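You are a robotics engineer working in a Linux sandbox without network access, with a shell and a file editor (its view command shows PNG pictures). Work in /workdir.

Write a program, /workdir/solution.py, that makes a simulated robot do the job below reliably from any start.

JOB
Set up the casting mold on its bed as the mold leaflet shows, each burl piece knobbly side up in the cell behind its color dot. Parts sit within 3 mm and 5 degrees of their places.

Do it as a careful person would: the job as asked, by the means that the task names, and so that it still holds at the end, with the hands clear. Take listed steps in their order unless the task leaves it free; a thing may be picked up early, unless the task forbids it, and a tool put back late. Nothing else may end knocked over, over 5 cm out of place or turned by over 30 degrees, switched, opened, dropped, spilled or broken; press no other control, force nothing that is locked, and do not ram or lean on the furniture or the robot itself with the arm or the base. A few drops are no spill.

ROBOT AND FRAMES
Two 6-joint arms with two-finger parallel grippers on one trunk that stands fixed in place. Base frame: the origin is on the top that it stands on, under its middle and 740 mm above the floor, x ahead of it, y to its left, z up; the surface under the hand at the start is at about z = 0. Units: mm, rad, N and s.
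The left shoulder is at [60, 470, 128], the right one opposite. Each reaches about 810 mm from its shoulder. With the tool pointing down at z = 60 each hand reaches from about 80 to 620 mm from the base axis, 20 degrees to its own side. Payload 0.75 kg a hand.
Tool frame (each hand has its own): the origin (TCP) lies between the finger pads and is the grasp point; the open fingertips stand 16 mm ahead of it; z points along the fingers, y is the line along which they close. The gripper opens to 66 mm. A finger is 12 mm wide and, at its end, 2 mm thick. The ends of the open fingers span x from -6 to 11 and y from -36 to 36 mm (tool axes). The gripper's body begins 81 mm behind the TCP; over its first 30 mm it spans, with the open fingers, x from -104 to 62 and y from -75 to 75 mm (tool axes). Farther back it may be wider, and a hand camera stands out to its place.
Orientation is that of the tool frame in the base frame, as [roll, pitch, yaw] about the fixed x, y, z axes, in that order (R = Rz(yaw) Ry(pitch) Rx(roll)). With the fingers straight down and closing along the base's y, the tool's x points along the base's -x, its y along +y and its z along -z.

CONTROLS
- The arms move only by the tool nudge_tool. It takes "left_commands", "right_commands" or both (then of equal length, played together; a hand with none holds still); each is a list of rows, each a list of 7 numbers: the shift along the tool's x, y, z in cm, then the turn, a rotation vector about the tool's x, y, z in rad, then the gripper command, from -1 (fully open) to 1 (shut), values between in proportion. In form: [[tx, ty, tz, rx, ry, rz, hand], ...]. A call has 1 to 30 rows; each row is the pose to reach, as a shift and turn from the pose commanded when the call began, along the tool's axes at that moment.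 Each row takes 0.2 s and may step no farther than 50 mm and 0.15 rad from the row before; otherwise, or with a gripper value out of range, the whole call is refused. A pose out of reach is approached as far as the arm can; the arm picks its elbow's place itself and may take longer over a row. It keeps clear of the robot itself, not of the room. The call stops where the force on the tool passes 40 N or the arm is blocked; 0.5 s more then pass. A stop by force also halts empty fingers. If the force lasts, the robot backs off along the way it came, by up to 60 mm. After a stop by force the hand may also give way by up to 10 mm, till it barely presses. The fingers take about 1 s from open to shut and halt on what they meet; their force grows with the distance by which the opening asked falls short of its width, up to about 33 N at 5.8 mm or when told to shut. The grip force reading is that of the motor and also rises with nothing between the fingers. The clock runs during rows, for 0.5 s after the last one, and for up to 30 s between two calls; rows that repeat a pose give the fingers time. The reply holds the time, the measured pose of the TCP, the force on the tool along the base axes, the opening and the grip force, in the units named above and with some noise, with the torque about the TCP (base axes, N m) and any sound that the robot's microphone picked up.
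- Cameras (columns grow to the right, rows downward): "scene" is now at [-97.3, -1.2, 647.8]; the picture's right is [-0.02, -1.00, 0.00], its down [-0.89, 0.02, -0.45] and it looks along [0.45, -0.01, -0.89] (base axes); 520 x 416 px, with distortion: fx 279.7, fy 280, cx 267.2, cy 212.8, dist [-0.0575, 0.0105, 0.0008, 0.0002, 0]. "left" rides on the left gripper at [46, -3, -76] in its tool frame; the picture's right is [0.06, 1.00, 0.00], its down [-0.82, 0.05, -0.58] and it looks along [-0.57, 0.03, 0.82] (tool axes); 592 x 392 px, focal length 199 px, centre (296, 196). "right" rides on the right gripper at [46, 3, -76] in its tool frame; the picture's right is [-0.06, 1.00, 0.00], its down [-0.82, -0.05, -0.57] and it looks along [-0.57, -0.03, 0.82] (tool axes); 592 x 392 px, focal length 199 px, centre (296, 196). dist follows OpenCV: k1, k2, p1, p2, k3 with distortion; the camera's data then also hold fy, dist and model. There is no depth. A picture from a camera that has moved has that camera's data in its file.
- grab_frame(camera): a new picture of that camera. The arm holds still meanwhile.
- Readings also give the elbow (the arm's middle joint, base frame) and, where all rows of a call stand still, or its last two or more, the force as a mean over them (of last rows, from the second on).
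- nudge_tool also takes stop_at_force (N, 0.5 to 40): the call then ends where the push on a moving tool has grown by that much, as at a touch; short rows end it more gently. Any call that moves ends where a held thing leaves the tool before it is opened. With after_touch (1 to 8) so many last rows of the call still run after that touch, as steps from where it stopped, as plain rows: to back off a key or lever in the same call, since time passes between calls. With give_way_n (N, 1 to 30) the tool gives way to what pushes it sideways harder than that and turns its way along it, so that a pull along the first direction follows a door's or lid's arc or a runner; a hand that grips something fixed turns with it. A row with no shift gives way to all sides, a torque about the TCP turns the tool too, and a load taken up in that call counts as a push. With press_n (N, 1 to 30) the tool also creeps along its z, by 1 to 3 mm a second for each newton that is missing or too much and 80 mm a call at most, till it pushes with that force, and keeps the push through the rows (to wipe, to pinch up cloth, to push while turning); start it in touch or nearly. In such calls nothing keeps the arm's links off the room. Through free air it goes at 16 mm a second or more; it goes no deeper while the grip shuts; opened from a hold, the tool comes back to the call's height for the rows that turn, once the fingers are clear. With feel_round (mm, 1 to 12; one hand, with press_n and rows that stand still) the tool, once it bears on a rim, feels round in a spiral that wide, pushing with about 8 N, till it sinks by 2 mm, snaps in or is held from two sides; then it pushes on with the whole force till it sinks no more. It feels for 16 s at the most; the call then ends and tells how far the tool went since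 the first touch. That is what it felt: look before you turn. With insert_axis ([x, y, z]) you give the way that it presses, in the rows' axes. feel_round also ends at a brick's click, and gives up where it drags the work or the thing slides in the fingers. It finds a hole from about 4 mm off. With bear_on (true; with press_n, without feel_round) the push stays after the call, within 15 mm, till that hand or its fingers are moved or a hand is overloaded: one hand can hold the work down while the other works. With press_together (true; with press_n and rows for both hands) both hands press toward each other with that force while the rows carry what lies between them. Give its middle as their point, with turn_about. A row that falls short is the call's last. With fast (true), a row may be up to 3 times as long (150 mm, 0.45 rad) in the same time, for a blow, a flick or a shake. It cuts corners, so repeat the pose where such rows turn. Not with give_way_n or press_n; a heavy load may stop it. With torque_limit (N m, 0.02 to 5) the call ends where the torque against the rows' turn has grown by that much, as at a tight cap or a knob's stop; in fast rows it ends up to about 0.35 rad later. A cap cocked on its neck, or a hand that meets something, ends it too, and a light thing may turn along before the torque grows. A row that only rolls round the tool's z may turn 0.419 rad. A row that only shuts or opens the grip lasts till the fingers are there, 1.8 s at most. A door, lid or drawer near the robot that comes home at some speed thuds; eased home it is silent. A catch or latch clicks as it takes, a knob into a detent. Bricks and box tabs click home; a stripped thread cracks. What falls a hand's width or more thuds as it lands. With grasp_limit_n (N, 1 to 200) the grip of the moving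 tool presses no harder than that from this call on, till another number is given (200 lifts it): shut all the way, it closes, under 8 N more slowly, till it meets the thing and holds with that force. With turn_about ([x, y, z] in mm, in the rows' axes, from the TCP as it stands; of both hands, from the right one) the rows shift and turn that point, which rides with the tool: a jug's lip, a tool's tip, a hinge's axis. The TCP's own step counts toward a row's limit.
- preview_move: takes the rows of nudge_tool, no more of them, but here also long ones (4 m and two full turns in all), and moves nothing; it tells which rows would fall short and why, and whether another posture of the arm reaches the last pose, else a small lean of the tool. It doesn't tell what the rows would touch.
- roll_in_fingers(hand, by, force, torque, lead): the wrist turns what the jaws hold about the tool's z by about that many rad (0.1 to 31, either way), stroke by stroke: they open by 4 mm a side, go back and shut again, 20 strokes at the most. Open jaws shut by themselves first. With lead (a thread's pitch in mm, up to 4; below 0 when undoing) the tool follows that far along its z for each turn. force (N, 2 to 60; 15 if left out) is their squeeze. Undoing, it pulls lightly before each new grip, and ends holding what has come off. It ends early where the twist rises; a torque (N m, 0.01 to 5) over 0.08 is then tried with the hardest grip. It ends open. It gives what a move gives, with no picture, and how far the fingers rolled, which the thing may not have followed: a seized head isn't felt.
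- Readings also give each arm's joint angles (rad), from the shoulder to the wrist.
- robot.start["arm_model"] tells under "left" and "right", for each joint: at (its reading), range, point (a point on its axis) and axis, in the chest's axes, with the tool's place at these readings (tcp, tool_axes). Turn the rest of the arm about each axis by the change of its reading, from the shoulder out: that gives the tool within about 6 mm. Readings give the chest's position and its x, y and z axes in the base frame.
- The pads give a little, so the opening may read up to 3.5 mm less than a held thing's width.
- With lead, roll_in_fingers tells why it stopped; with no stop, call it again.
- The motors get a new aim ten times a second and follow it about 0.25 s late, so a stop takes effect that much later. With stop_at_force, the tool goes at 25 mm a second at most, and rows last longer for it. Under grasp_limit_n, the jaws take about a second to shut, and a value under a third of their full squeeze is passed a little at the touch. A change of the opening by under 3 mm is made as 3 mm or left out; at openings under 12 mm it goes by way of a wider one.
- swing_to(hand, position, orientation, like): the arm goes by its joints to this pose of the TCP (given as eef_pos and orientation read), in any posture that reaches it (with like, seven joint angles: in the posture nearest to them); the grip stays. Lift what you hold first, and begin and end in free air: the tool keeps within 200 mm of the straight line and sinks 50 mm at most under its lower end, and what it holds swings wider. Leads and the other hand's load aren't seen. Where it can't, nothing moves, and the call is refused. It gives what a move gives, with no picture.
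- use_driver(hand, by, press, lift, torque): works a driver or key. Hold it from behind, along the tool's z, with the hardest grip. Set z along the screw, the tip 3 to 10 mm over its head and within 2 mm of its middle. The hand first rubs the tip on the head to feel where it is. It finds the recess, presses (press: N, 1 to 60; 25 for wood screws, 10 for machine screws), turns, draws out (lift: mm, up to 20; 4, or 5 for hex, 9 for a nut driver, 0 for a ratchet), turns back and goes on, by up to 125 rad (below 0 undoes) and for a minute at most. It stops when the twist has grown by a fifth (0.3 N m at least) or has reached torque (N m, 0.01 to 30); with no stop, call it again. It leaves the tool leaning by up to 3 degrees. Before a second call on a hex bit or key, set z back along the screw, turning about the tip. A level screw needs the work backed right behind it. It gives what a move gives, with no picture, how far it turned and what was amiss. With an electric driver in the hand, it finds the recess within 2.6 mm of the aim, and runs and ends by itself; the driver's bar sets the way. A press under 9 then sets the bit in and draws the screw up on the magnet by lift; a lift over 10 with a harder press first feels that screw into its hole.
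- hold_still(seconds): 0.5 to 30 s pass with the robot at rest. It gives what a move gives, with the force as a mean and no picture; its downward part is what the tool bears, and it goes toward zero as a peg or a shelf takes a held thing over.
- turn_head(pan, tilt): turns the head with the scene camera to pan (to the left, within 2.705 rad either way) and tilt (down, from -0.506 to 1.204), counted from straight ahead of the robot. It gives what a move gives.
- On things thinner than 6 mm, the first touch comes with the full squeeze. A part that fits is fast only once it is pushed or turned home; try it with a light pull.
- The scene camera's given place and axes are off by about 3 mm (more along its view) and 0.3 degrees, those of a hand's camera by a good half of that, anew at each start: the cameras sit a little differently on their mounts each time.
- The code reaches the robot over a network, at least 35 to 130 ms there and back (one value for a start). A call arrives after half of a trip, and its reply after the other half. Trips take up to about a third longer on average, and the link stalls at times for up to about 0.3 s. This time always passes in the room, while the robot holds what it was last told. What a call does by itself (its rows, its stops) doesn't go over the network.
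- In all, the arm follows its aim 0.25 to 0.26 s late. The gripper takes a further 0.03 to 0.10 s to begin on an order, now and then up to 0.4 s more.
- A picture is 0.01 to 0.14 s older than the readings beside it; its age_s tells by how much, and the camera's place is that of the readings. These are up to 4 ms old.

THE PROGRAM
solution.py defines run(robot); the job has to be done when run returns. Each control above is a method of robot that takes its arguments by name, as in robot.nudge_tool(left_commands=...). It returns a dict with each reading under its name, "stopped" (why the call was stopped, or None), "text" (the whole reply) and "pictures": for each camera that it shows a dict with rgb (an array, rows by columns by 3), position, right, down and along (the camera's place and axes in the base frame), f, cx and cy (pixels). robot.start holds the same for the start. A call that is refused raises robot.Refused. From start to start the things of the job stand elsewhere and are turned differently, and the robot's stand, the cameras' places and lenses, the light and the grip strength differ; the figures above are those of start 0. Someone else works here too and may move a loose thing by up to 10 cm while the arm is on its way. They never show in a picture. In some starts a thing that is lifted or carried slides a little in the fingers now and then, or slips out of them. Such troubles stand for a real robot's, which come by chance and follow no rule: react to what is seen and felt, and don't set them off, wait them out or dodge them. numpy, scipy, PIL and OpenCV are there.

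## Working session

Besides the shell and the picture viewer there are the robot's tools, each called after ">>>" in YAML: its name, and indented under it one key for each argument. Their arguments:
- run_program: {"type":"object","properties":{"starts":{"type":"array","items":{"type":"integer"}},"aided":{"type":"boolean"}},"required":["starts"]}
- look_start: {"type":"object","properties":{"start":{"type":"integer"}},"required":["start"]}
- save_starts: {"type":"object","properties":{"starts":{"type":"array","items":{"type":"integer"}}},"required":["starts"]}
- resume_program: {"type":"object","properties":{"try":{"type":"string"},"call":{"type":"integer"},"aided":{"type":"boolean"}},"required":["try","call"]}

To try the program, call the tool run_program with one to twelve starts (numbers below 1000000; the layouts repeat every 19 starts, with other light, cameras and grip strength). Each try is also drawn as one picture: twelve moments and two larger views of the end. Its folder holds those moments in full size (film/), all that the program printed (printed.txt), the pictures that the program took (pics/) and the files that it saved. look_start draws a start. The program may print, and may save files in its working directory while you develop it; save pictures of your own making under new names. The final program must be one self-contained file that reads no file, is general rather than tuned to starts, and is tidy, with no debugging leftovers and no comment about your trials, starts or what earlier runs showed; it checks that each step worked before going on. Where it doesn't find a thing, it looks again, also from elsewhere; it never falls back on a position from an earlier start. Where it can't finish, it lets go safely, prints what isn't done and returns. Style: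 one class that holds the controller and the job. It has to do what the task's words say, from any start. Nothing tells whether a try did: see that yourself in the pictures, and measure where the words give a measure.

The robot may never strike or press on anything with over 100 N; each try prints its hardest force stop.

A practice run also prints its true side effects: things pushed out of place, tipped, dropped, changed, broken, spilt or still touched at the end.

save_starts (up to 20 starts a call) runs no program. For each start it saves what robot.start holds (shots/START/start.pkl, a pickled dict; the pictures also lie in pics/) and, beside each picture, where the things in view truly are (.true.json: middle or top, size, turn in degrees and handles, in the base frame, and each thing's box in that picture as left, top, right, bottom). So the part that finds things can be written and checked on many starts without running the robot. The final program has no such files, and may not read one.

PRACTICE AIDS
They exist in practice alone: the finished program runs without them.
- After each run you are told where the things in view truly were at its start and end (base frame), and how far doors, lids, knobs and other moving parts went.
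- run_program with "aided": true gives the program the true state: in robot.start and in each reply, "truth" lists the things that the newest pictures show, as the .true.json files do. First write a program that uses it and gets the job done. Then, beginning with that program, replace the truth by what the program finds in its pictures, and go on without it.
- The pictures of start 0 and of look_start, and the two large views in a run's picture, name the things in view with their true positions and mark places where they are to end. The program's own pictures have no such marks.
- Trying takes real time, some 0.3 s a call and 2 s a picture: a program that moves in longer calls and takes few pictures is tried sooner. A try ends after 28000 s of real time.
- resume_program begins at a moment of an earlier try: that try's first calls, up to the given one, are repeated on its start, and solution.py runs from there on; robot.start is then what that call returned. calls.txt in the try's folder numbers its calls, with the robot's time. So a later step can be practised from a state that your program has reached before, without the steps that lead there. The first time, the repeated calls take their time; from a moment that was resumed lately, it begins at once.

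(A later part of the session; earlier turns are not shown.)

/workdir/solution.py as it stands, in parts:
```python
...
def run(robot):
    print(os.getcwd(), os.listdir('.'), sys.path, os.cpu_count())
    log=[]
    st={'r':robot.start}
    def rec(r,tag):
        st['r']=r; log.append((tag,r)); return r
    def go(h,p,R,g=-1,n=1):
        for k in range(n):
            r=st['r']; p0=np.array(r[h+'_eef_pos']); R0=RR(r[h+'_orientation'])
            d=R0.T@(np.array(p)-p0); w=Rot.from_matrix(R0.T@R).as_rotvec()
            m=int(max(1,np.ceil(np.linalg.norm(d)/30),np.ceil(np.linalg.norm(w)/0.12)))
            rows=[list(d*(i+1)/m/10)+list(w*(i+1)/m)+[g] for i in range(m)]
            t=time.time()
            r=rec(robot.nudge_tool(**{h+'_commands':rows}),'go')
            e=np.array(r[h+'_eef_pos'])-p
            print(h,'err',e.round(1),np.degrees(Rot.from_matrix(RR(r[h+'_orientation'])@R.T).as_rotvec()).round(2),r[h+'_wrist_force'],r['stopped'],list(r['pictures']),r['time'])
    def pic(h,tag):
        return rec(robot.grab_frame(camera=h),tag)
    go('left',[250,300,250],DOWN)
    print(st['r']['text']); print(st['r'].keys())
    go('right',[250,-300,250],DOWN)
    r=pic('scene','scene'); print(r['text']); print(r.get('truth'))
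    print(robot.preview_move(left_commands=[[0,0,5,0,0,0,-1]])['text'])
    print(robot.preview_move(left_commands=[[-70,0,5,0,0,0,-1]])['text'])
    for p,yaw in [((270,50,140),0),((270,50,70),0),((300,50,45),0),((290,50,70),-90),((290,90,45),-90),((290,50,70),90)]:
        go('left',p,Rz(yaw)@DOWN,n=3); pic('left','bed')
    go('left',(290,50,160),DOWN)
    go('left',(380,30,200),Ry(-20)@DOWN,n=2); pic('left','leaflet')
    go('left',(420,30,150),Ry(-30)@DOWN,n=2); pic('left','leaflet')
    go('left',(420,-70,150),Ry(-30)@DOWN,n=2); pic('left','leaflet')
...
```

>>> run_program:
  starts: [0]
  aided: true

```text
start 0: the program crashed; ended at 4 s after 5 calls; force stops 0; side effects: none; picture: runs/003_start0/film.png
truly, at the start (base frame, mm): slotted side wall middle [106.0, 113.0, 23.0], turned -127.0 degrees; red clamp yoke middle [501.0, 302.0, 20.0], turned 134.0 degrees; slotted side wall middle [214.0, 269.0, 23.0], turned -102.0 degrees; red clamp yoke middle [349.0, 245.0, 20.0], turned -125.0 degrees; white mold divider middle [179.0, -144.0, 25.0], turned -61.0 degrees; white mold divider middle [200.0, -183.0, 25.0], turned -61.0 degrees; white mold divider middle [221.0, -222.0, 25.0], turned -61.0 degrees; white mold divider middle [242.0, -260.0, 25.0], turned -61.0 degrees; blue burl piece middle [429.0, -136.0, 17.0], turned -101.0 degrees; orange burl piece middle [423.0, -270.0, 17.0], turned -146.0 degrees; purple burl piece middle [417.0, 51.0, 17.0], turned -141.0 degrees; divider holder middle [211.0, -202.0, 8.0], turned -61.0 degrees; mold leaflet middle [593.0, -26.0, 133.0], turned -90.0 degrees
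truly, at the end (base frame, mm): slotted side wall middle [106.0, 113.0, 23.0], turned -127.0 degrees; red clamp yoke middle [501.0, 302.0, 20.0], turned 134.0 degrees; slotted side wall middle [214.0, 269.0, 23.0], turned -102.0 degrees; red clamp yoke middle [349.0, 245.0, 20.0], turned -125.0 degrees; white mold divider middle [179.0, -144.0, 25.0], turned -61.0 degrees; white mold divider middle [200.0, -183.0, 25.0], turned -61.0 degrees; white mold divider middle [221.0, -222.0, 25.0], turned -61.0 degrees; white mold divider middle [242.0, -260.0, 25.0], turned -61.0 degrees; blue burl piece middle [429.0, -136.0, 17.0], turned -101.0 degrees; orange burl piece middle [423.0, -270.0, 17.0], turned -146.0 degrees; purple burl piece middle [417.0, 51.0, 17.0], turned -141.0 degrees; divider holder middle [211.0, -202.0, 8.0], turned -61.0 degrees; white oil strainer middle [303.0, 540.0, 21.0], turned -90.0 degrees; red exhaust valve middle [303.0, 585.0, 17.0], turned -90.0 degrees; small steel washer middle [245.0, 605.0, 21.0], turned -90.0 degrees; flat middle plate middle [414.0, 575.0, 15.0], turned -90.0 degrees
, 'yaw': -125.0, 'tilt': 0, 'foot_top_z': [0.0, 40.0]}, {'name': 'white mold divider', 'centre': [179.0, -144.0, 25.0], 'size': [8.0, 77.0, 40.0], 'yaw': -61.0, 'tilt': 0, 'foot_top_z': [5.0, 45.0]}, {'name': 'white mold divider', 'centre': [200.0, -183.0, 25.0], 'size': [8.0, 77.0, 40.0], 'yaw': -61.0, 'tilt': 0, 'foot_top_z': [5.0, 45.0]}, {'name': 'white mold divider', 'centre': [221.0, -222.0, 25.0], 'size': [8.0, 77.0, 40.0], 'yaw': -61.0, 'tilt': 0, 'foot_top_z': [5.0, 45.0]}, {'name': 'white mold divider', 'centre': [242.0, -260.0, 25.0], 'size': [8.0, 77.0, 40.0], 'yaw': -61.0, 'tilt': 0, 'foot_top_z': [5.0, 45.0]}, {'name': 'blue burl piece',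 'centre': [429.0, -136.0, 17.0], 'size': [25.0, 58.0, 33.0], 'yaw': -101.0, 'tilt': 0, 'foot_top_z': [0.0, 33.0]}, {'name': 'orange burl piece', 'centre': [423.0, -270.0, 17.0], 'size': [25.0, 58.0, 33.0], 'yaw': -146.0, 'tilt': 0, 'foot_top_z': [0.0, 33.0]}, {'name': 'purple burl piece', 'centre': [417.0, 51.0, 17.0], 'size': [25.0, 58.0, 33.0], 'yaw': -141.0, 'tilt': 0, 'foot_top_z': [0.0, 33.0]}, {'name': 'divider holder', 'centre': [211.0, -202.0, 8.0], 'size': [170.0, 60.0, 15.0], 'yaw': -61.0, 'tilt': 0, 'foot_top_z': [0.0, 15.0]}, {'name': 'white oil strainer', 'centre': [303.0, 540.0, 21.0], 'size': [18.0, 18.0, 32.0], 'yaw': -90.0, 'tilt': 0, 'foot_top_z': [5.0, 37.0]}, {'name': 'red exhaust valve', 'centre': [303.0, 585.0, 17.0], 'size': [20.0, 20.0, 24.0], 'yaw': -90.0, 'tilt': 0, 'foot_top_z': [5.0, 29.0]}, {'name': 'small steel washer', 'centre': [245.0, 605.0, 21.0], 'size': [18.0, 18.0, 2.0], 'yaw': -90.0, 'tilt': 0, 'foot_top_z': [20.0, 22.0]}, {'name': 'flat middle plate', 'centre': [414.0, 575.0, 15.0], 'size': [118.0, 81.0, 6.0], 'yaw': -90.0, 'tilt': 0, 'foot_top_z': [12.0, 18.0]}]
every row is in reach
left hand would fall short: row 1 (row 1: the arm is stretched; short by 394.0 mm and 0.0 rad; no clear posture reaches the last pose from here)
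Traceback (most recent call last):
  File "solution.py", line 32, in run
    go('left',p,Rz(yaw)@DOWN,n=3); pic('left','bed')
    ~~^^^^^^^^^^^^^^^^^^^^^^^^^^^
  File "solution.py", line 15, in go
    r=st['r']; p0=np.array(r[h+'_eef_pos']); R0=RR(r[h+'_orientation'])
                           ~^^^^^^^^^^^^^^
KeyError: 'left_eef_pos'
```

```bash
cd /workdir; cut -c1-600 runs/003_start0/printed.txt | head -60; ls -R runs/003_start0 | head -40; cat runs/003_start0/calls.txt | cut -c1-300
```

```text
left err [ 1.3 -1.3  1.2] [-0.32 -0.29 -0.09] [4.1, -4.4, 3.3] None [] 2.2
time: 2.2
left_eef_pos: [251.3, 298.7, 251.2]
left_orientation: [-3.136, 0.005, 3.14]
left_wrist_force: [4.1, -4.4, 3.3]
left_moment: [-0.11, -0.14, 0.01]
left_finger_gap: 66.0
left_gripper_force: 0.1
left_joint angles: [0.731, -0.339, 0.0, 1.843, 0.002, 1.632, 0.728]
left_elbow: [27.0, 499.1, 431.0]
right_eef_pos: [307.9, -172.5, 277.3]
right_orientation: [-3.133, -0.011, -3.134]
right_wrist_force: [-0.4, 0.2, 0.2]
right_moment: [-0.12, 0.05, -0.04]
right_finger_gap: 66.0
right_gripper_force: 0.1
right_joint angles: [0.874, 0.122, 0.0, 1.251, 0.003, 1.782, 0.867]
right_elbow: [121.0, -396.9, 418.9]
left joints allow a turn about the tool's z of: [3.665, -2.269]
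chest position: [-0.2, -0.0, 128.0]
chest axes: [[1.0, 0.0, 0.0], [0.0, 1.0, 0.0], [0.0, 0.0, 1.0]]
head pan, tilt: [-0.019, 1.105]
dict_keys(['stopped', 'text', 'time', 'left_eef_pos', 'left_orientation', 'left_wrist_force', 'left_moment', 'left_finger_gap', 'left_gripper_force', 'left_joint angles', 'left_elbow', 'right_eef_pos', 'right_orientation', 'right_wrist_force', 'right_moment', 'right_finger_gap', 'right_gripper_force', 'right_joint angles', 'right_elbow', "left joints allow a turn about the tool's z of", 'chest position', 'chest axes', 'head pan, tilt', 'truth', 'pictures'])
right err [0.5 1.6 1.2] [-0.21 -0.11  0.03] [4.4, 4.3, 4.4] None [] 3.8
taken
[{'name': 'slotted side wall', 'centre': [106.0, 113.0, 23.0], 'size': [170.0, 12.0, 46.0], 'yaw': -127.0, 'tilt': 0, 'foot_top_z': [0.0, 46.0]}, {'name': 'red clamp yoke', 'centre': [501.0, 302.0, 20.0], 'size': [14.0, 114.0, 40.0], 'yaw': 134.0, 'tilt': 0, 'foot_top_z': [0.0, 40.0]}, {'name': 'slotted side wall', 'centre': [214.0, 269.0, 23.0], 'size': [170.0, 12.0, 46.0], 'yaw': -102.0, 'tilt': 0, 'foot_top_z': [0.0, 46.0]}, {'name': 'red clamp yoke', 'centre': [349.0, 245.0, 20.0], 'size': [14.0, 114.0, 40.0], 'yaw': -125.0, 'tilt': 0, 'foot_top_z': [0.0, 40.0]}, {'name': 'white mold divid
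every row is in reach
left hand would fall short: row 1 (row 1: the arm is stretched; short by 394.0 mm and 0.0 rad; no clear posture reaches the last pose from here)
Traceback (most recent call last):
  File "solution.py", line 32, in run
    go('left',p,Rz(yaw)@DOWN,n=3); pic('left','bed')
    ~~^^^^^^^^^^^^^^^^^^^^^^^^^^^
  File "solution.py", line 15, in go
    r=st['r']; p0=np.array(r[h+'_eef_pos']); R0=RR(r[h+'_orientation'])
                           ~^^^^^^^^^^^^^^
KeyError: 'left_eef_pos'
runs/003_start0:
calls.txt
film
film.png
pics
printed.txt
solution.py

runs/003_start0/film:
00_0s.png
01_0s.png
02_0s.png
03_4s.png
04_4s.png
05_4s.png
06_4s.png
07_4s.png
08_4s.png
09_4s.png
10_4s.png
11_4s.png

runs/003_start0/pics:
000_left.json
000_left.png
000_right.json
000_right.png
000_scene.json
000_scene.png
003_scene.json
003_scene.png
1 2.2 s nudge_tool
2 3.8 s nudge_tool
3 3.9 s grab_frame
4 4.0 s preview_move
5 4.1 s preview_move
```

```bash
cd /workdir; python3 - <<'EOF'
s=open('solution.py').read()
s=s.replace("        st['r']=r; log.append((tag,r)); return r","        if 'left_eef_pos' in r: st['r']=r\n        log.append((tag,r)); return r")
s=s.replace("    print(os.getcwd(), os.listdir('.'), sys.path, os.cpu_count())\n","")
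s=s.replace("print(r['text']); print(r.get('truth'))","print(r.keys())").replace("    print(st['r']['text']); print(st['r'].keys())\n","")
open('solution.py','w').write(s)
EOF
```

```text
(no output)
```

>>> run_program:
  starts: [0]
  aided: true

```text
start 0: the program ran to its end; ended at 87 s after 72 calls; force stops 0; side effects: none; picture: runs/004_start0/film.png
truly, at the start (base frame, mm): slotted side wall middle [106.0, 113.0, 23.0], turned -127.0 degrees; red clamp yoke middle [501.0, 302.0, 20.0], turned 134.0 degrees; slotted side wall middle [214.0, 269.0, 23.0], turned -102.0 degrees; red clamp yoke middle [349.0, 245.0, 20.0], turned -125.0 degrees; white mold divider middle [179.0, -144.0, 25.0], turned -61.0 degrees; white mold divider middle [200.0, -183.0, 25.0], turned -61.0 degrees; white mold divider middle [221.0, -222.0, 25.0], turned -61.0 degrees; white mold divider middle [242.0, -260.0, 25.0], turned -61.0 degrees; blue burl piece middle [429.0, -136.0, 17.0], turned -101.0 degrees; orange burl piece middle [423.0, -270.0, 17.0], turned -146.0 degrees; purple burl piece middle [417.0, 51.0, 17.0], turned -141.0 degrees; divider holder middle [211.0, -202.0, 8.0], turned -61.0 degrees; mold leaflet middle [593.0, -26.0, 133.0], turned -90.0 degrees
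truly, at the end (base frame, mm): slotted side wall middle [106.0, 113.0, 23.0], turned -127.0 degrees; red clamp yoke middle [501.0, 302.0, 20.0], turned 134.0 degrees; slotted side wall middle [214.0, 269.0, 23.0], turned -102.0 degrees; red clamp yoke middle [349.0, 245.0, 20.0], turned -125.0 degrees; white mold divider middle [179.0, -144.0, 25.0], turned -61.0 degrees; white mold divider middle [200.0, -183.0, 25.0], turned -61.0 degrees; white mold divider middle [221.0, -222.0, 25.0], turned -61.0 degrees; white mold divider middle [242.0, -260.0, 25.0], turned -61.0 degrees; blue burl piece middle [429.0, -136.0, 17.0], turned -101.0 degrees; orange burl piece middle [423.0, -270.0, 17.0], turned -146.0 degrees; purple burl piece middle [417.0, 51.0, 17.0], turned -141.0 degrees; divider holder middle [211.0, -202.0, 8.0], turned -61.0 degrees; white oil strainer middle [303.0, 540.0, 21.0], turned -90.0 degrees; red exhaust valve middle [303.0, 585.0, 17.0], turned -90.0 degrees; small steel washer middle [245.0, 605.0, 21.0], turned -90.0 degrees; flat middle plate middle [414.0, 575.0, 15.0], turned -90.0 degrees
 err [2.  2.6 8.1] [-0.51 -0.49  0.33] [-4.5, 8.6, -1.7] None [] 28.1
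left err [-0.3  0.6  0.6] [ 0.23 -0.03  0.1 ] [-5.5, 9.1, -0.4] None [] 28.9
left err [-0.4  0.1 -0.7] [ 0.29  0.09 -0.01] [-5.6, 8.5, 0.3] None [] 29.7
left err [ -0.9  -0.6 -14.3] [0.84 0.69 0.02] [0.5, -0.6, -5.6] None [] 33.2
left err [-2.1  0.  14.4] [-1.43 -0.11 -0.26] [-7.2, 11.5, -5.1] None [] 34.6
left err [ 2.4 -0.4  5.7] [-0.46 -0.68 -0.26] [0.6, -0.1, 3.7] None [] 35.4
left err [-1.2 -0.2  0.5] [-0.02  0.49 -0.05] [1.2, -1.2, 2.6] None [] 36.7
left err [ 1.   0.4 -2.3] [ 0.08 -0.14  0.42] [1.7, -3.1, 2.9] None [] 37.5
left err [ 1.  29.4 -4. ] [ 0.52 -0.2   0.1 ] [-2.3, 7.9, -1.0] None [] 39.0
left err [ 0.6 29.8 -4. ] [ 0.53 -0.08  0.34] [-2.5, 5.6, 0.4] None [] 39.8
left err [ 0.5 -3.7 -8.5] [ 0.21 -0.12 -0.49] [6.4, -12.6, 0.8] None [] 41.8
left err [-1.   0.9  6.7] [-0.4   0.2   0.28] [3.3, -6.2, 0.3] None [] 44.2
left err [0.3 0.9 2.9] [-0.74 -0.55  0.1 ] [0.7, 0.1, 4.0] None [] 45.0
left err [-0.5 -1.1 -1.2] [-0.16 -0.18 -0.5 ] [0.7, -0.9, 3.8] None [] 48.5
left err [-0.1  0.8 -1.5] [ 0.13  0.07 -0.1 ] [-0.7, -0.3, 0.2] None [] 49.3
left err [-1.3  2.3 -1.6] [0.66 0.37 0.73] [-0.8, 1.5, -1.9] None [] 55.6
left err [-0.8  1.4 -1.2] [0.45 0.17 0.1 ] [-0.5, 0.8, -1.1] None [] 56.4
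left err [-2.1 -2.6  1.9] [-0.49  0.35 -1.13] [-5.4, 4.4, -0.4] None [] 59.1
left err [ 0.2 -1.   0.5] [-0.07  0.05  0.42] [-6.3, 4.8, 0.2] None [] 59.9
left err [ 1.9 -1.   0.3] [-0.28 -0.2  -0.19] [-0.2, -0.8, 1.4] None [] 63.4
left err [1.7 0.3 0.1] [ 0.15 -0.08  0.38] [-1.2, 1.6, 0.5] None [] 64.2
left err [-1.4  0.9 -5.5] [0.78 0.4  0.49] [0.3, 0.8, -4.3] None [] 66.7
right err [2.2 0.9 5.7] [ 0.61 -0.45 -0.43] [0.9, 1.2, 4.3] None [] 68.7
right err [ 0.8  0.3 -0.8] [-0.14  0.06 -0.09] [0.7, 0.6, 2.6] None [] 69.5
right err [-1.3 -0.2 -1.5] [0.01 0.11 0.92] [1.7, 2.1, 2.2] None [] 73.0
right err [-1.  -0.4 -1.6] [-0.04  0.08  0.  ] [0.4, 1.5, 1.4] None [] 73.8
right err [-1.2 -3.5 -2.5] [-0.27  0.29 -0.61] [-8.9, -7.8, -0.7] None [] 76.1
right err [ 1.1 -1.6 -1.3] [-0.37  0.37 -0.32] [-8.3, -6.3, -0.5] None [] 77.0
right err [ 0.4  1.3 -0.8] [-0.12 -0.    0.27] [-0.8, -1.2, 1.4] None [] 80.5
right err [ 0.4  1.3 -0.8] [-0.12 -0.    0.27] [0.8, 0.8, 0.5] None [] 81.3
right err [-0.2  0.9 -5.8] [0.18 0.61 0.18] [11.1, 6.1, -1.6] None [] 83.4
right err [ 0.5  0.8 -0.1] [ 0.52  0.01 -0.1 ] [7.8, 4.3, -2.7] None [] 84.2
right err [-3.6 -1.4 -2.4] [-0.61 -0.29 -0.04] [1.3, 0.7, -5.5] None [] 86.7
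```

```bash
cd /workdir; head -30 runs/004_start0/printed.txt | cut -c1-200; ls runs/004_start0/pics/*.png | xargs -n1 basename | tr '\n' ' '; cat > mont.py <<'EOF'
import sys
from PIL import Image, ImageDraw
def mont(files,out,cols=3,scale=1):
    ims=[Image.open(f).convert('RGB') for f in files]
    w=max(i.width for i in ims); h=max(i.height for i in ims)
    w=int(w*scale);h=int(h*scale)
    W=Image.new('RGB',(w*cols,h*((len(ims)+cols-1)//cols)))
    for k,i in enumerate(ims):
        i=i.resize((int(i.width*scale),int(i.height*scale)),Image.LANCZOS)
        ImageDraw.Draw(i).text((3,3),files[k].split('/')[-1],fill=(255,255,0))
        W.paste(i,(w*(k%cols),h*(k//cols)))
    W.save(out)
if __name__=='__main__':
    mont(sys.argv[4:],sys.argv[1],int(sys.argv[2]),float(sys.argv[3]))
EOF
python3 mont.py tmp/a.png 3 1 $(ls runs/004_start0/pics/*_left.png | sed -n 2,10p)
```

```text
left err [ 1.6 -0.9  1. ] [-0.49 -0.17 -0.21] [4.0, -4.5, 3.3] None [] 2.2
right err [0.2 1.4 1.3] [-0.21 -0.11  0.02] [4.1, 5.3, 5.1] None [] 3.8
dict_keys(['stopped', 'text', 'taken', 'truth', 'pictures'])
every row is in reach
left hand would fall short: row 1 (row 1: the arm is stretched; short by 394.0 mm and 0.0 rad; no clear posture reaches the last pose from here)
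left err [-0.4  3.9 -2. ] [ 0.61  0.29 -0.04] [-5.1, 10.0, -2.4] None [] 6.7
left err [ 0.3  0.9 -0.2] [ 0.21 -0.11  0.09] [-4.0, 9.5, -1.9] None [] 7.5
left err [ 0.2 -0.8  0.4] [ 0.02 -0.23  0.09] [-4.3, 9.4, -3.2] None [] 8.3
left err [ 1.3 -4.1  5.8] [-0.72 -0.4   0.2 ] [0.8, -1.4, 3.3] None [] 9.6
left err [-0.2 -0.5 -1.3] [-0.21 -0.17 -0.09] [0.8, -1.6, 3.1] None [] 10.5
left err [-2.1  1.1 -2.3] [0.32 0.29 0.03] [-2.9, 4.6, -0.6] None [] 11.3
left err [-1.1  3.2 -1.3] [0.61 0.52 0.2 ] [-5.3, 9.3, -1.0] None [] 12.4
left err [ 0.5 -0.1 -0.8] [-0.09  0.23 -0.21] [-3.6, 6.8, 0.2] None [] 13.2
left err [ 1.4 -0.2 -0.6] [-0.09 -0.11 -0.09] [-4.1, 8.6, 0.5] None [] 14.0
left err [ -0.1   1.3 -12.4] [1.2  0.27 0.7 ] [-0.3, 0.5, -4.8] None [] 17.5
left err [-0.5  0.   0.9] [-0.11  0.03 -0.62] [1.8, -1.8, -4.5] None [] 18.3
left err [-0.7 -0.1  1.2] [-0.   -0.21 -0.1 ] [-1.0, 1.0, -4.2] None [] 19.1
left err [ 1.  -4.1  3.3] [-0.29 -0.32 -0.1 ] [5.7, -10.3, -0.6] None [] 20.2
left err [-0.8 -0.7  0.2] [-0.29  0.09 -0.1 ] [4.7, -9.2, -1.7] None [] 21.0
left err [-0.9  0.7 -0.7] [-0.17  0.21  0.01] [4.8, -7.7, -1.6] None [] 21.8
left err [2.  2.6 8.1] [-0.51 -0.49  0.33] [-4.5, 8.6, -1.7] None [] 28.1
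left err [-0.3  0.6  0.6] [ 0.23 -0.03  0.1 ] [-5.5, 9.1, -0.4] None [] 28.9
left err [-0.4  0.1 -0.7] [ 0.29  0.09 -0.01] [-5.6, 8.5, 0.3] None [] 29.7
left err [ -0.9  -0.6 -14.3] [0.84 0.69 0.02] [0.5, -0.6, -5.6] None [] 33.2
left err [-2.1  0.  14.4] [-1.43 -0.11 -0.26] [-7.2, 11.5, -5.1] None [] 34.6
left err [ 2.4 -0.4  5.7] [-0.46 -0.68 -0.26] [0.6, -0.1, 3.7] None [] 35.4
left err [-1.2 -0.2  0.5] [-0.02  0.49 -0.05] [1.2, -1.2, 2.6] None [] 36.7
left err [ 1.   0.4 -2.3] [ 0.08 -0.14  0.42] [1.7, -3.1, 2.9] None [] 37.5
left err [ 1.  29.4 -4. ] [ 0.52 -0.2   0.1 ] [-2.3, 7.9, -1.0] None [] 39.0
left err [ 0.6 29.8 -4. ] [ 0.53 -0.08  0.34] [-2.5, 5.6, 0.4] None [] 39.8
000_left.png 000_right.png 000_scene.png 003_scene.png 009_left.png 014_left.png 018_left.png 023_left.png 027_left.png 032_left.png 037_left.png 040_left.png 044_left.png 049_left.png 053_left.png 057_left.png 060_left.png 064_left.png 069_right.png 073_right.png 076_right.png 080_right.png 083_right.png 
```

View /workdir/tmp/a.png

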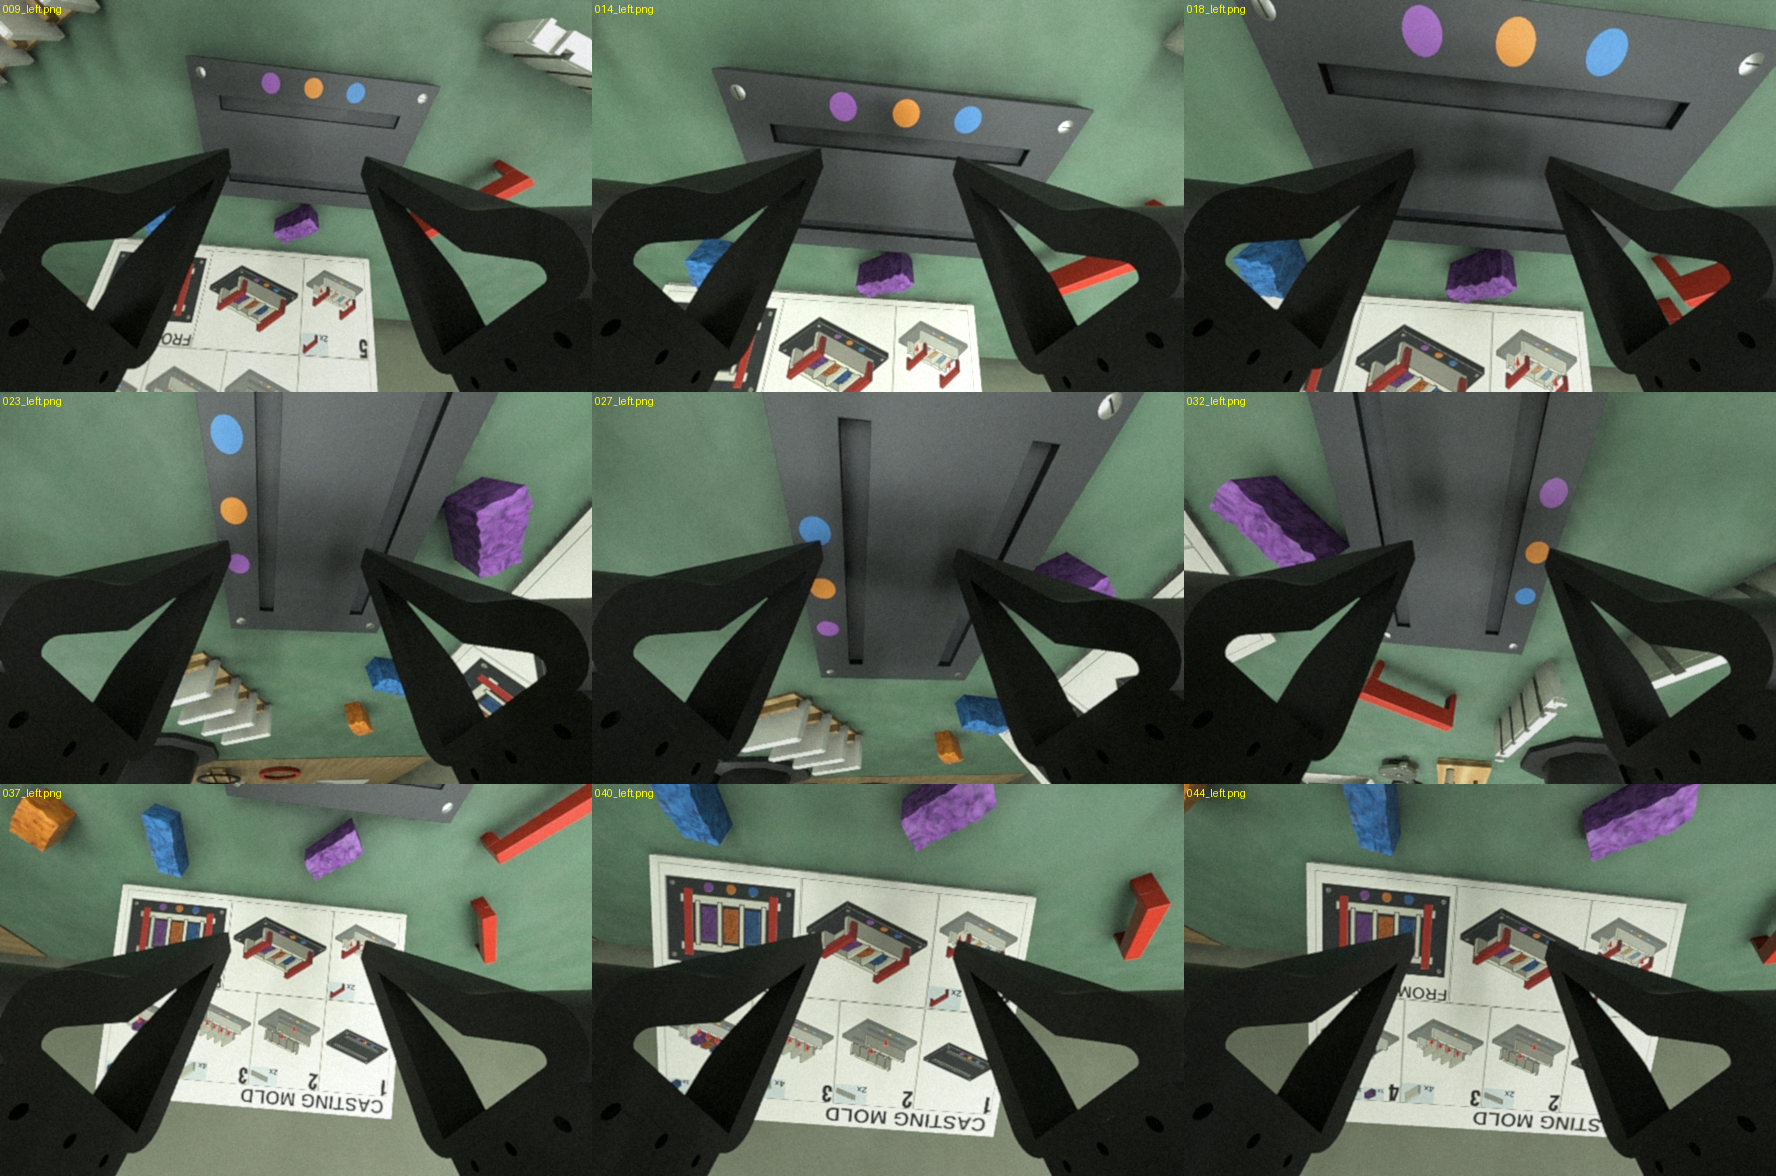

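```bash
cd /workdir; cd runs/004_start0/pics; python3 ../../../mont.py /workdir/tmp/a.png 3 1 049_left.png 053_left.png 057_left.png 060_left.png 064_left.png 069_right.png 073_right.png 076_right.png 080_right.png
```

```text
(no output)
```

View /workdir/tmp/a.png

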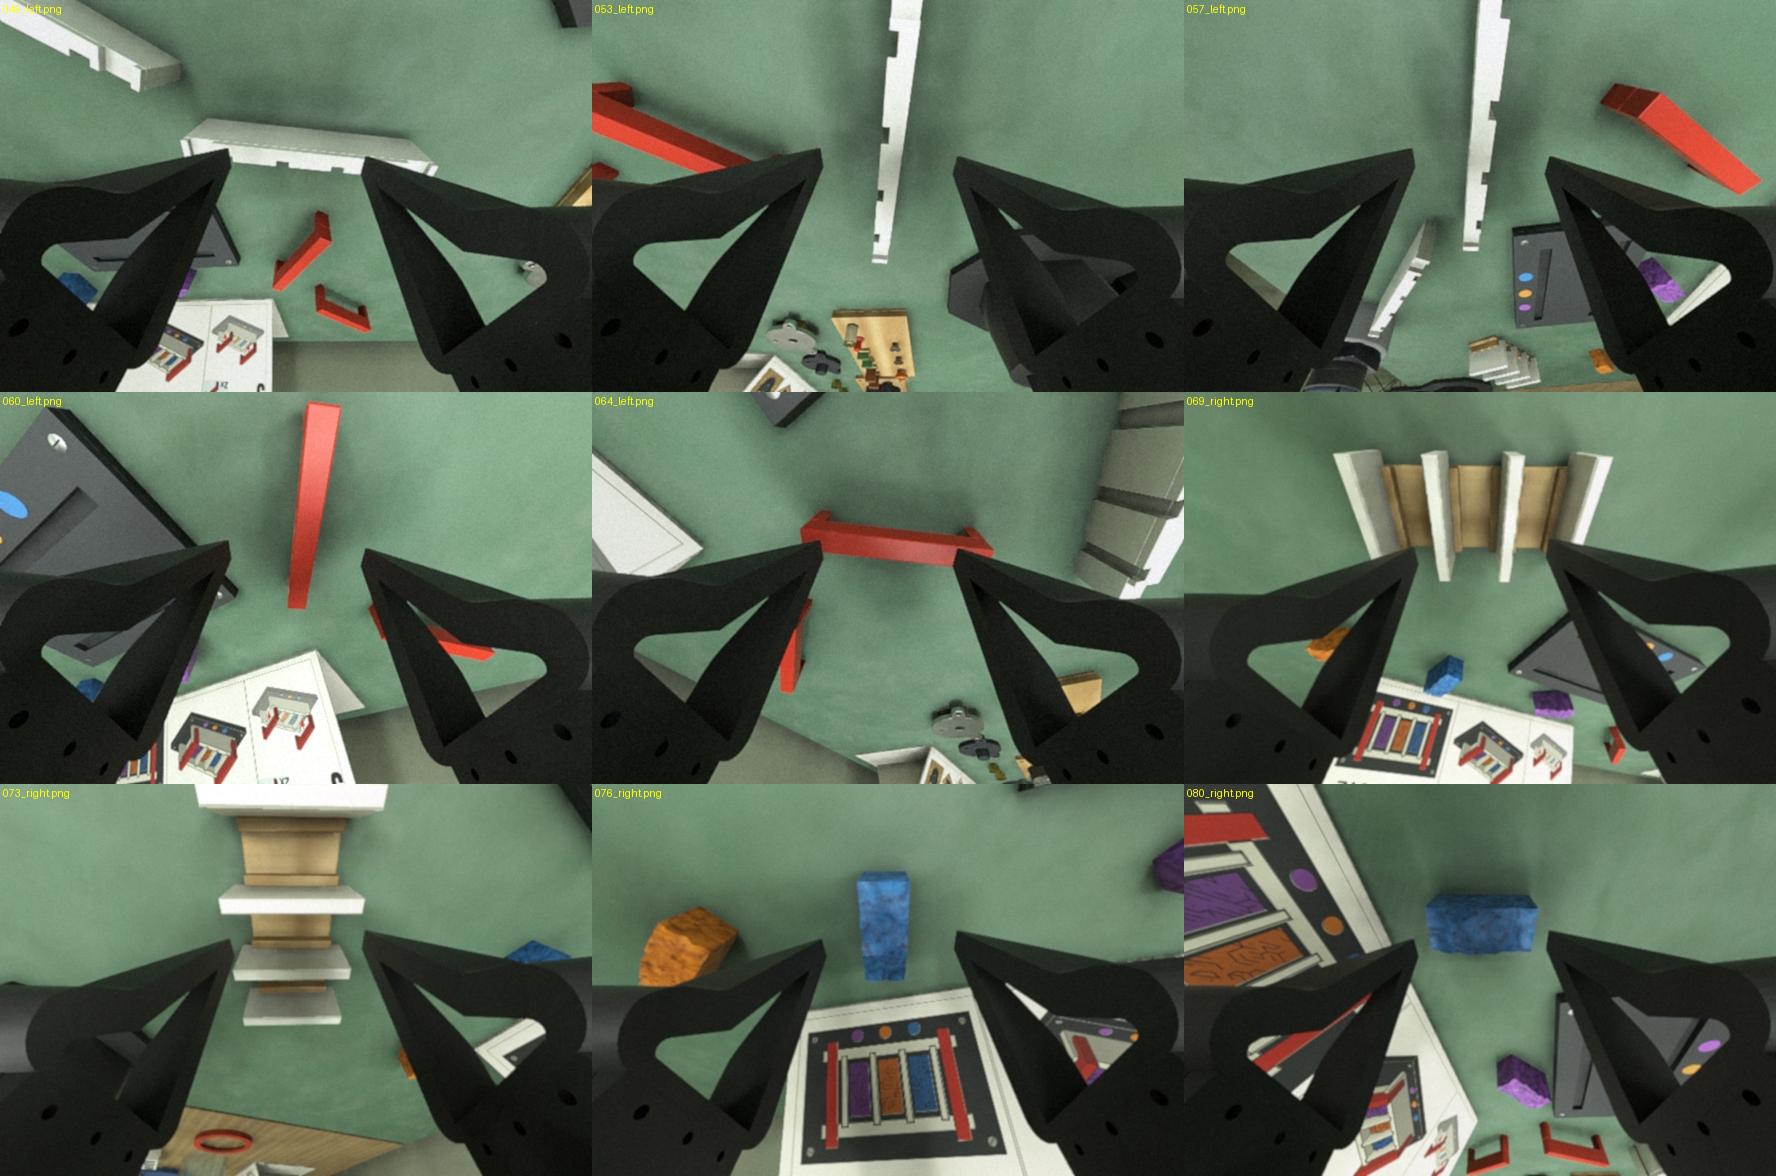

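View /workdir/runs/004_start0/film.png

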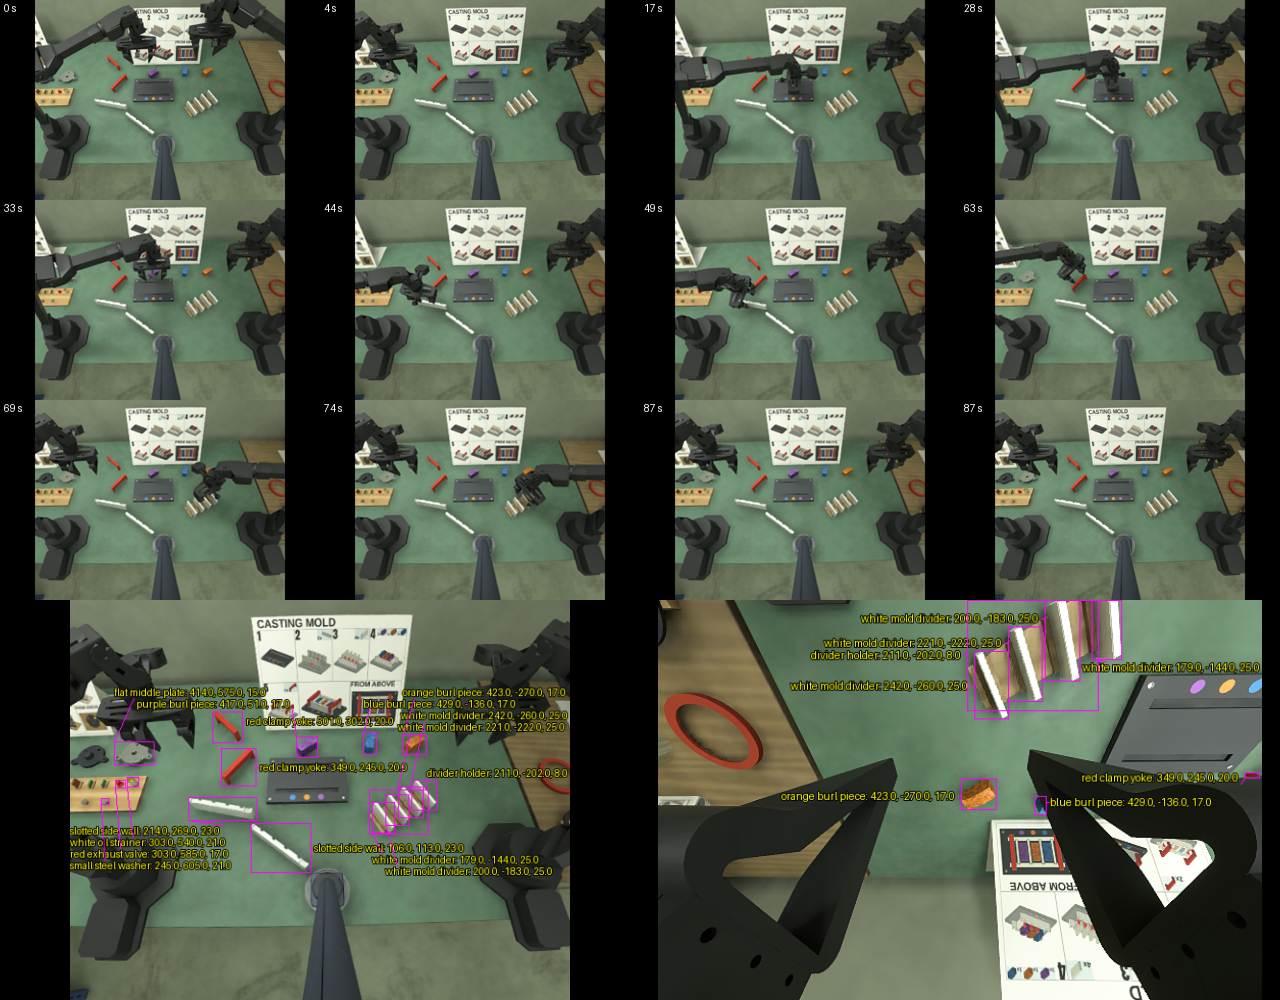

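```bash
cd /workdir; cat > crop.py <<'EOF'
import sys,cv2,numpy as np
def crop(f,x0,y0,x1,y1,s,gamma=1.0,grid=True):
    im=cv2.imread(f)[y0:y1,x0:x1]
    im=cv2.resize(im,None,fx=s,fy=s,interpolation=cv2.INTER_CUBIC)
    im=(255*(im/255.)**gamma).astype(np.uint8)
    if grid:
        st=10 if s>=5 else 20
        for x in range((x0//st+1)*st,x1,st):
            u=int((x-x0+.5)*s); cv2.line(im,(u,0),(u,6),(0,255,255),1); cv2.putText(im,str(x),(u-12,18),0,.35,(0,255,255),1)
        for y in range((y0//st+1)*st,y1,st):
            v=int((y-y0+.5)*s); cv2.line(im,(0,v),(6,v),(0,255,255),1); cv2.putText(im,str(y),(8,v+4),0,.35,(0,255,255),1)
    return im
def sheet(ims,out,W=1600):
    rows=[];cur=[];w=0
    for i in ims:
        if w+i.shape[1]>W and cur: rows.append(cur);cur=[];w=0
        cur.append(i);w+=i.shape[1]+4
    rows.append(cur)
    H=sum(max(i.shape[0] for i in r)+4 for r in rows); W=max(sum(i.shape[1]+4 for i in r) for r in rows)
    o=np.zeros((H,W,3),np.uint8);y=0
    for r in rows:
        x=0
        for i in r: o[y:y+i.shape[0],x:x+i.shape[1]]=i; x+=i.shape[1]+4
        y+=max(i.shape[0] for i in r)+4
    cv2.imwrite(out,o)
EOF
python3 -c "
from crop import *
P='runs/004_start0/pics/'
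sheet([crop(P+'076_right.png',200,215,420,385,4),crop(P+'049_left.png',0,0,200,110,3.5),crop(P+'049_left.png',170,105,450,190,5),crop(P+'032_left.png',300,260,400,380,4),crop(P+'032_left.png',170,260,290,350,4,.7),crop(P+'064_left.png',190,100,410,190,3,.7)],'tmp/a.png')
"
```

```text
(no output)
```

View /workdir/tmp/a.png

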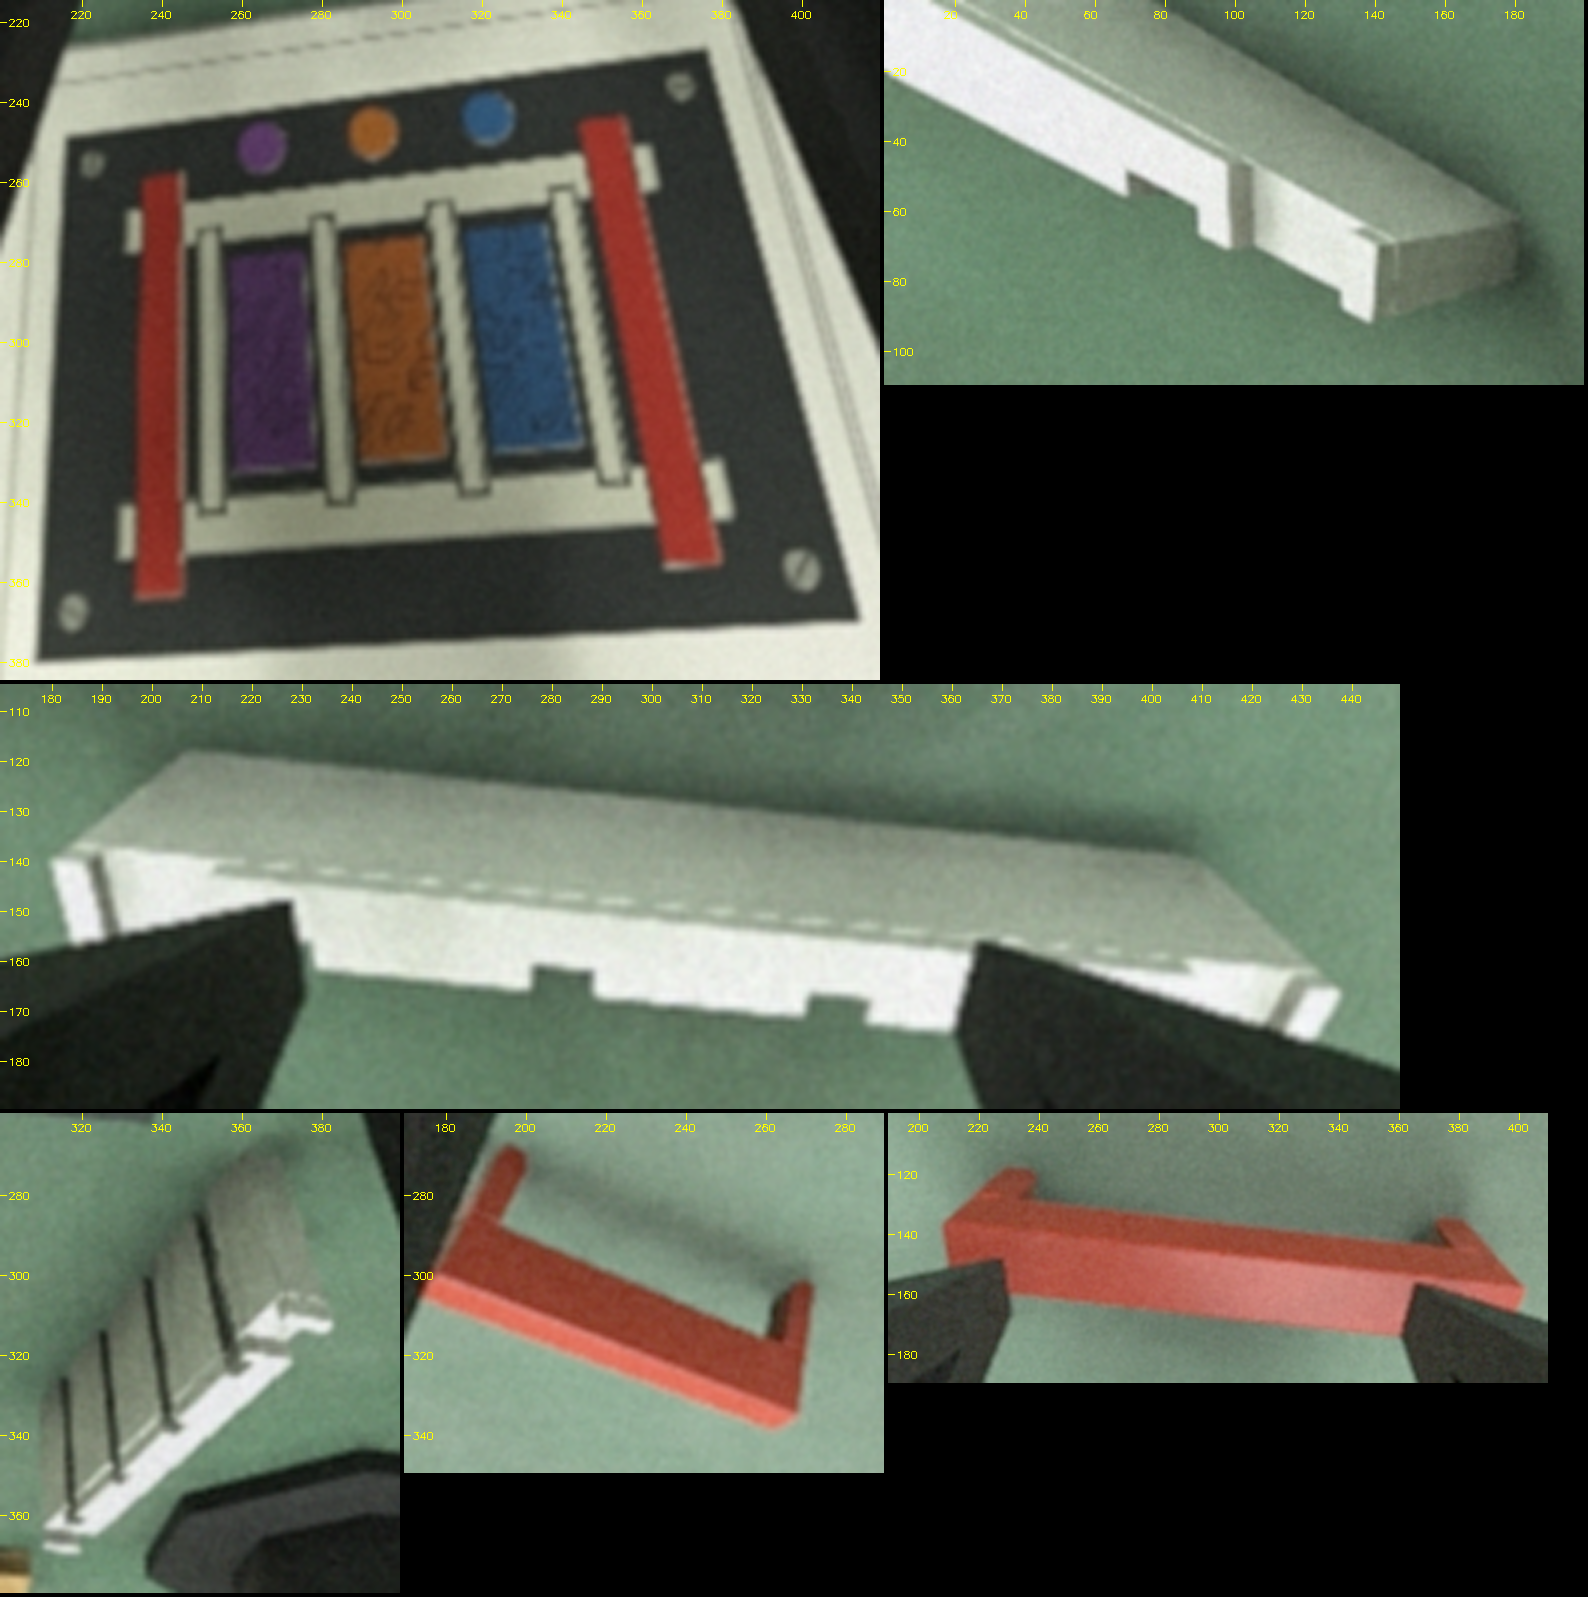

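```bash
cd /workdir; python3 -c "
from crop import *
P='runs/004_start0/pics/'
sheet([crop(P+'003_scene.png',195,150,300,220,7,.7),crop(P+'009_left.png',175,45,450,215,3,.6),crop(P+'018_left.png',50,0,592,140,2.9,.6),crop(P+'027_left.png',160,0,550,300,2.2,.6),crop(P+'060_left.png',0,0,250,280,2.4,.6)],'tmp/a.png')
"
```

```text
(no output)
```

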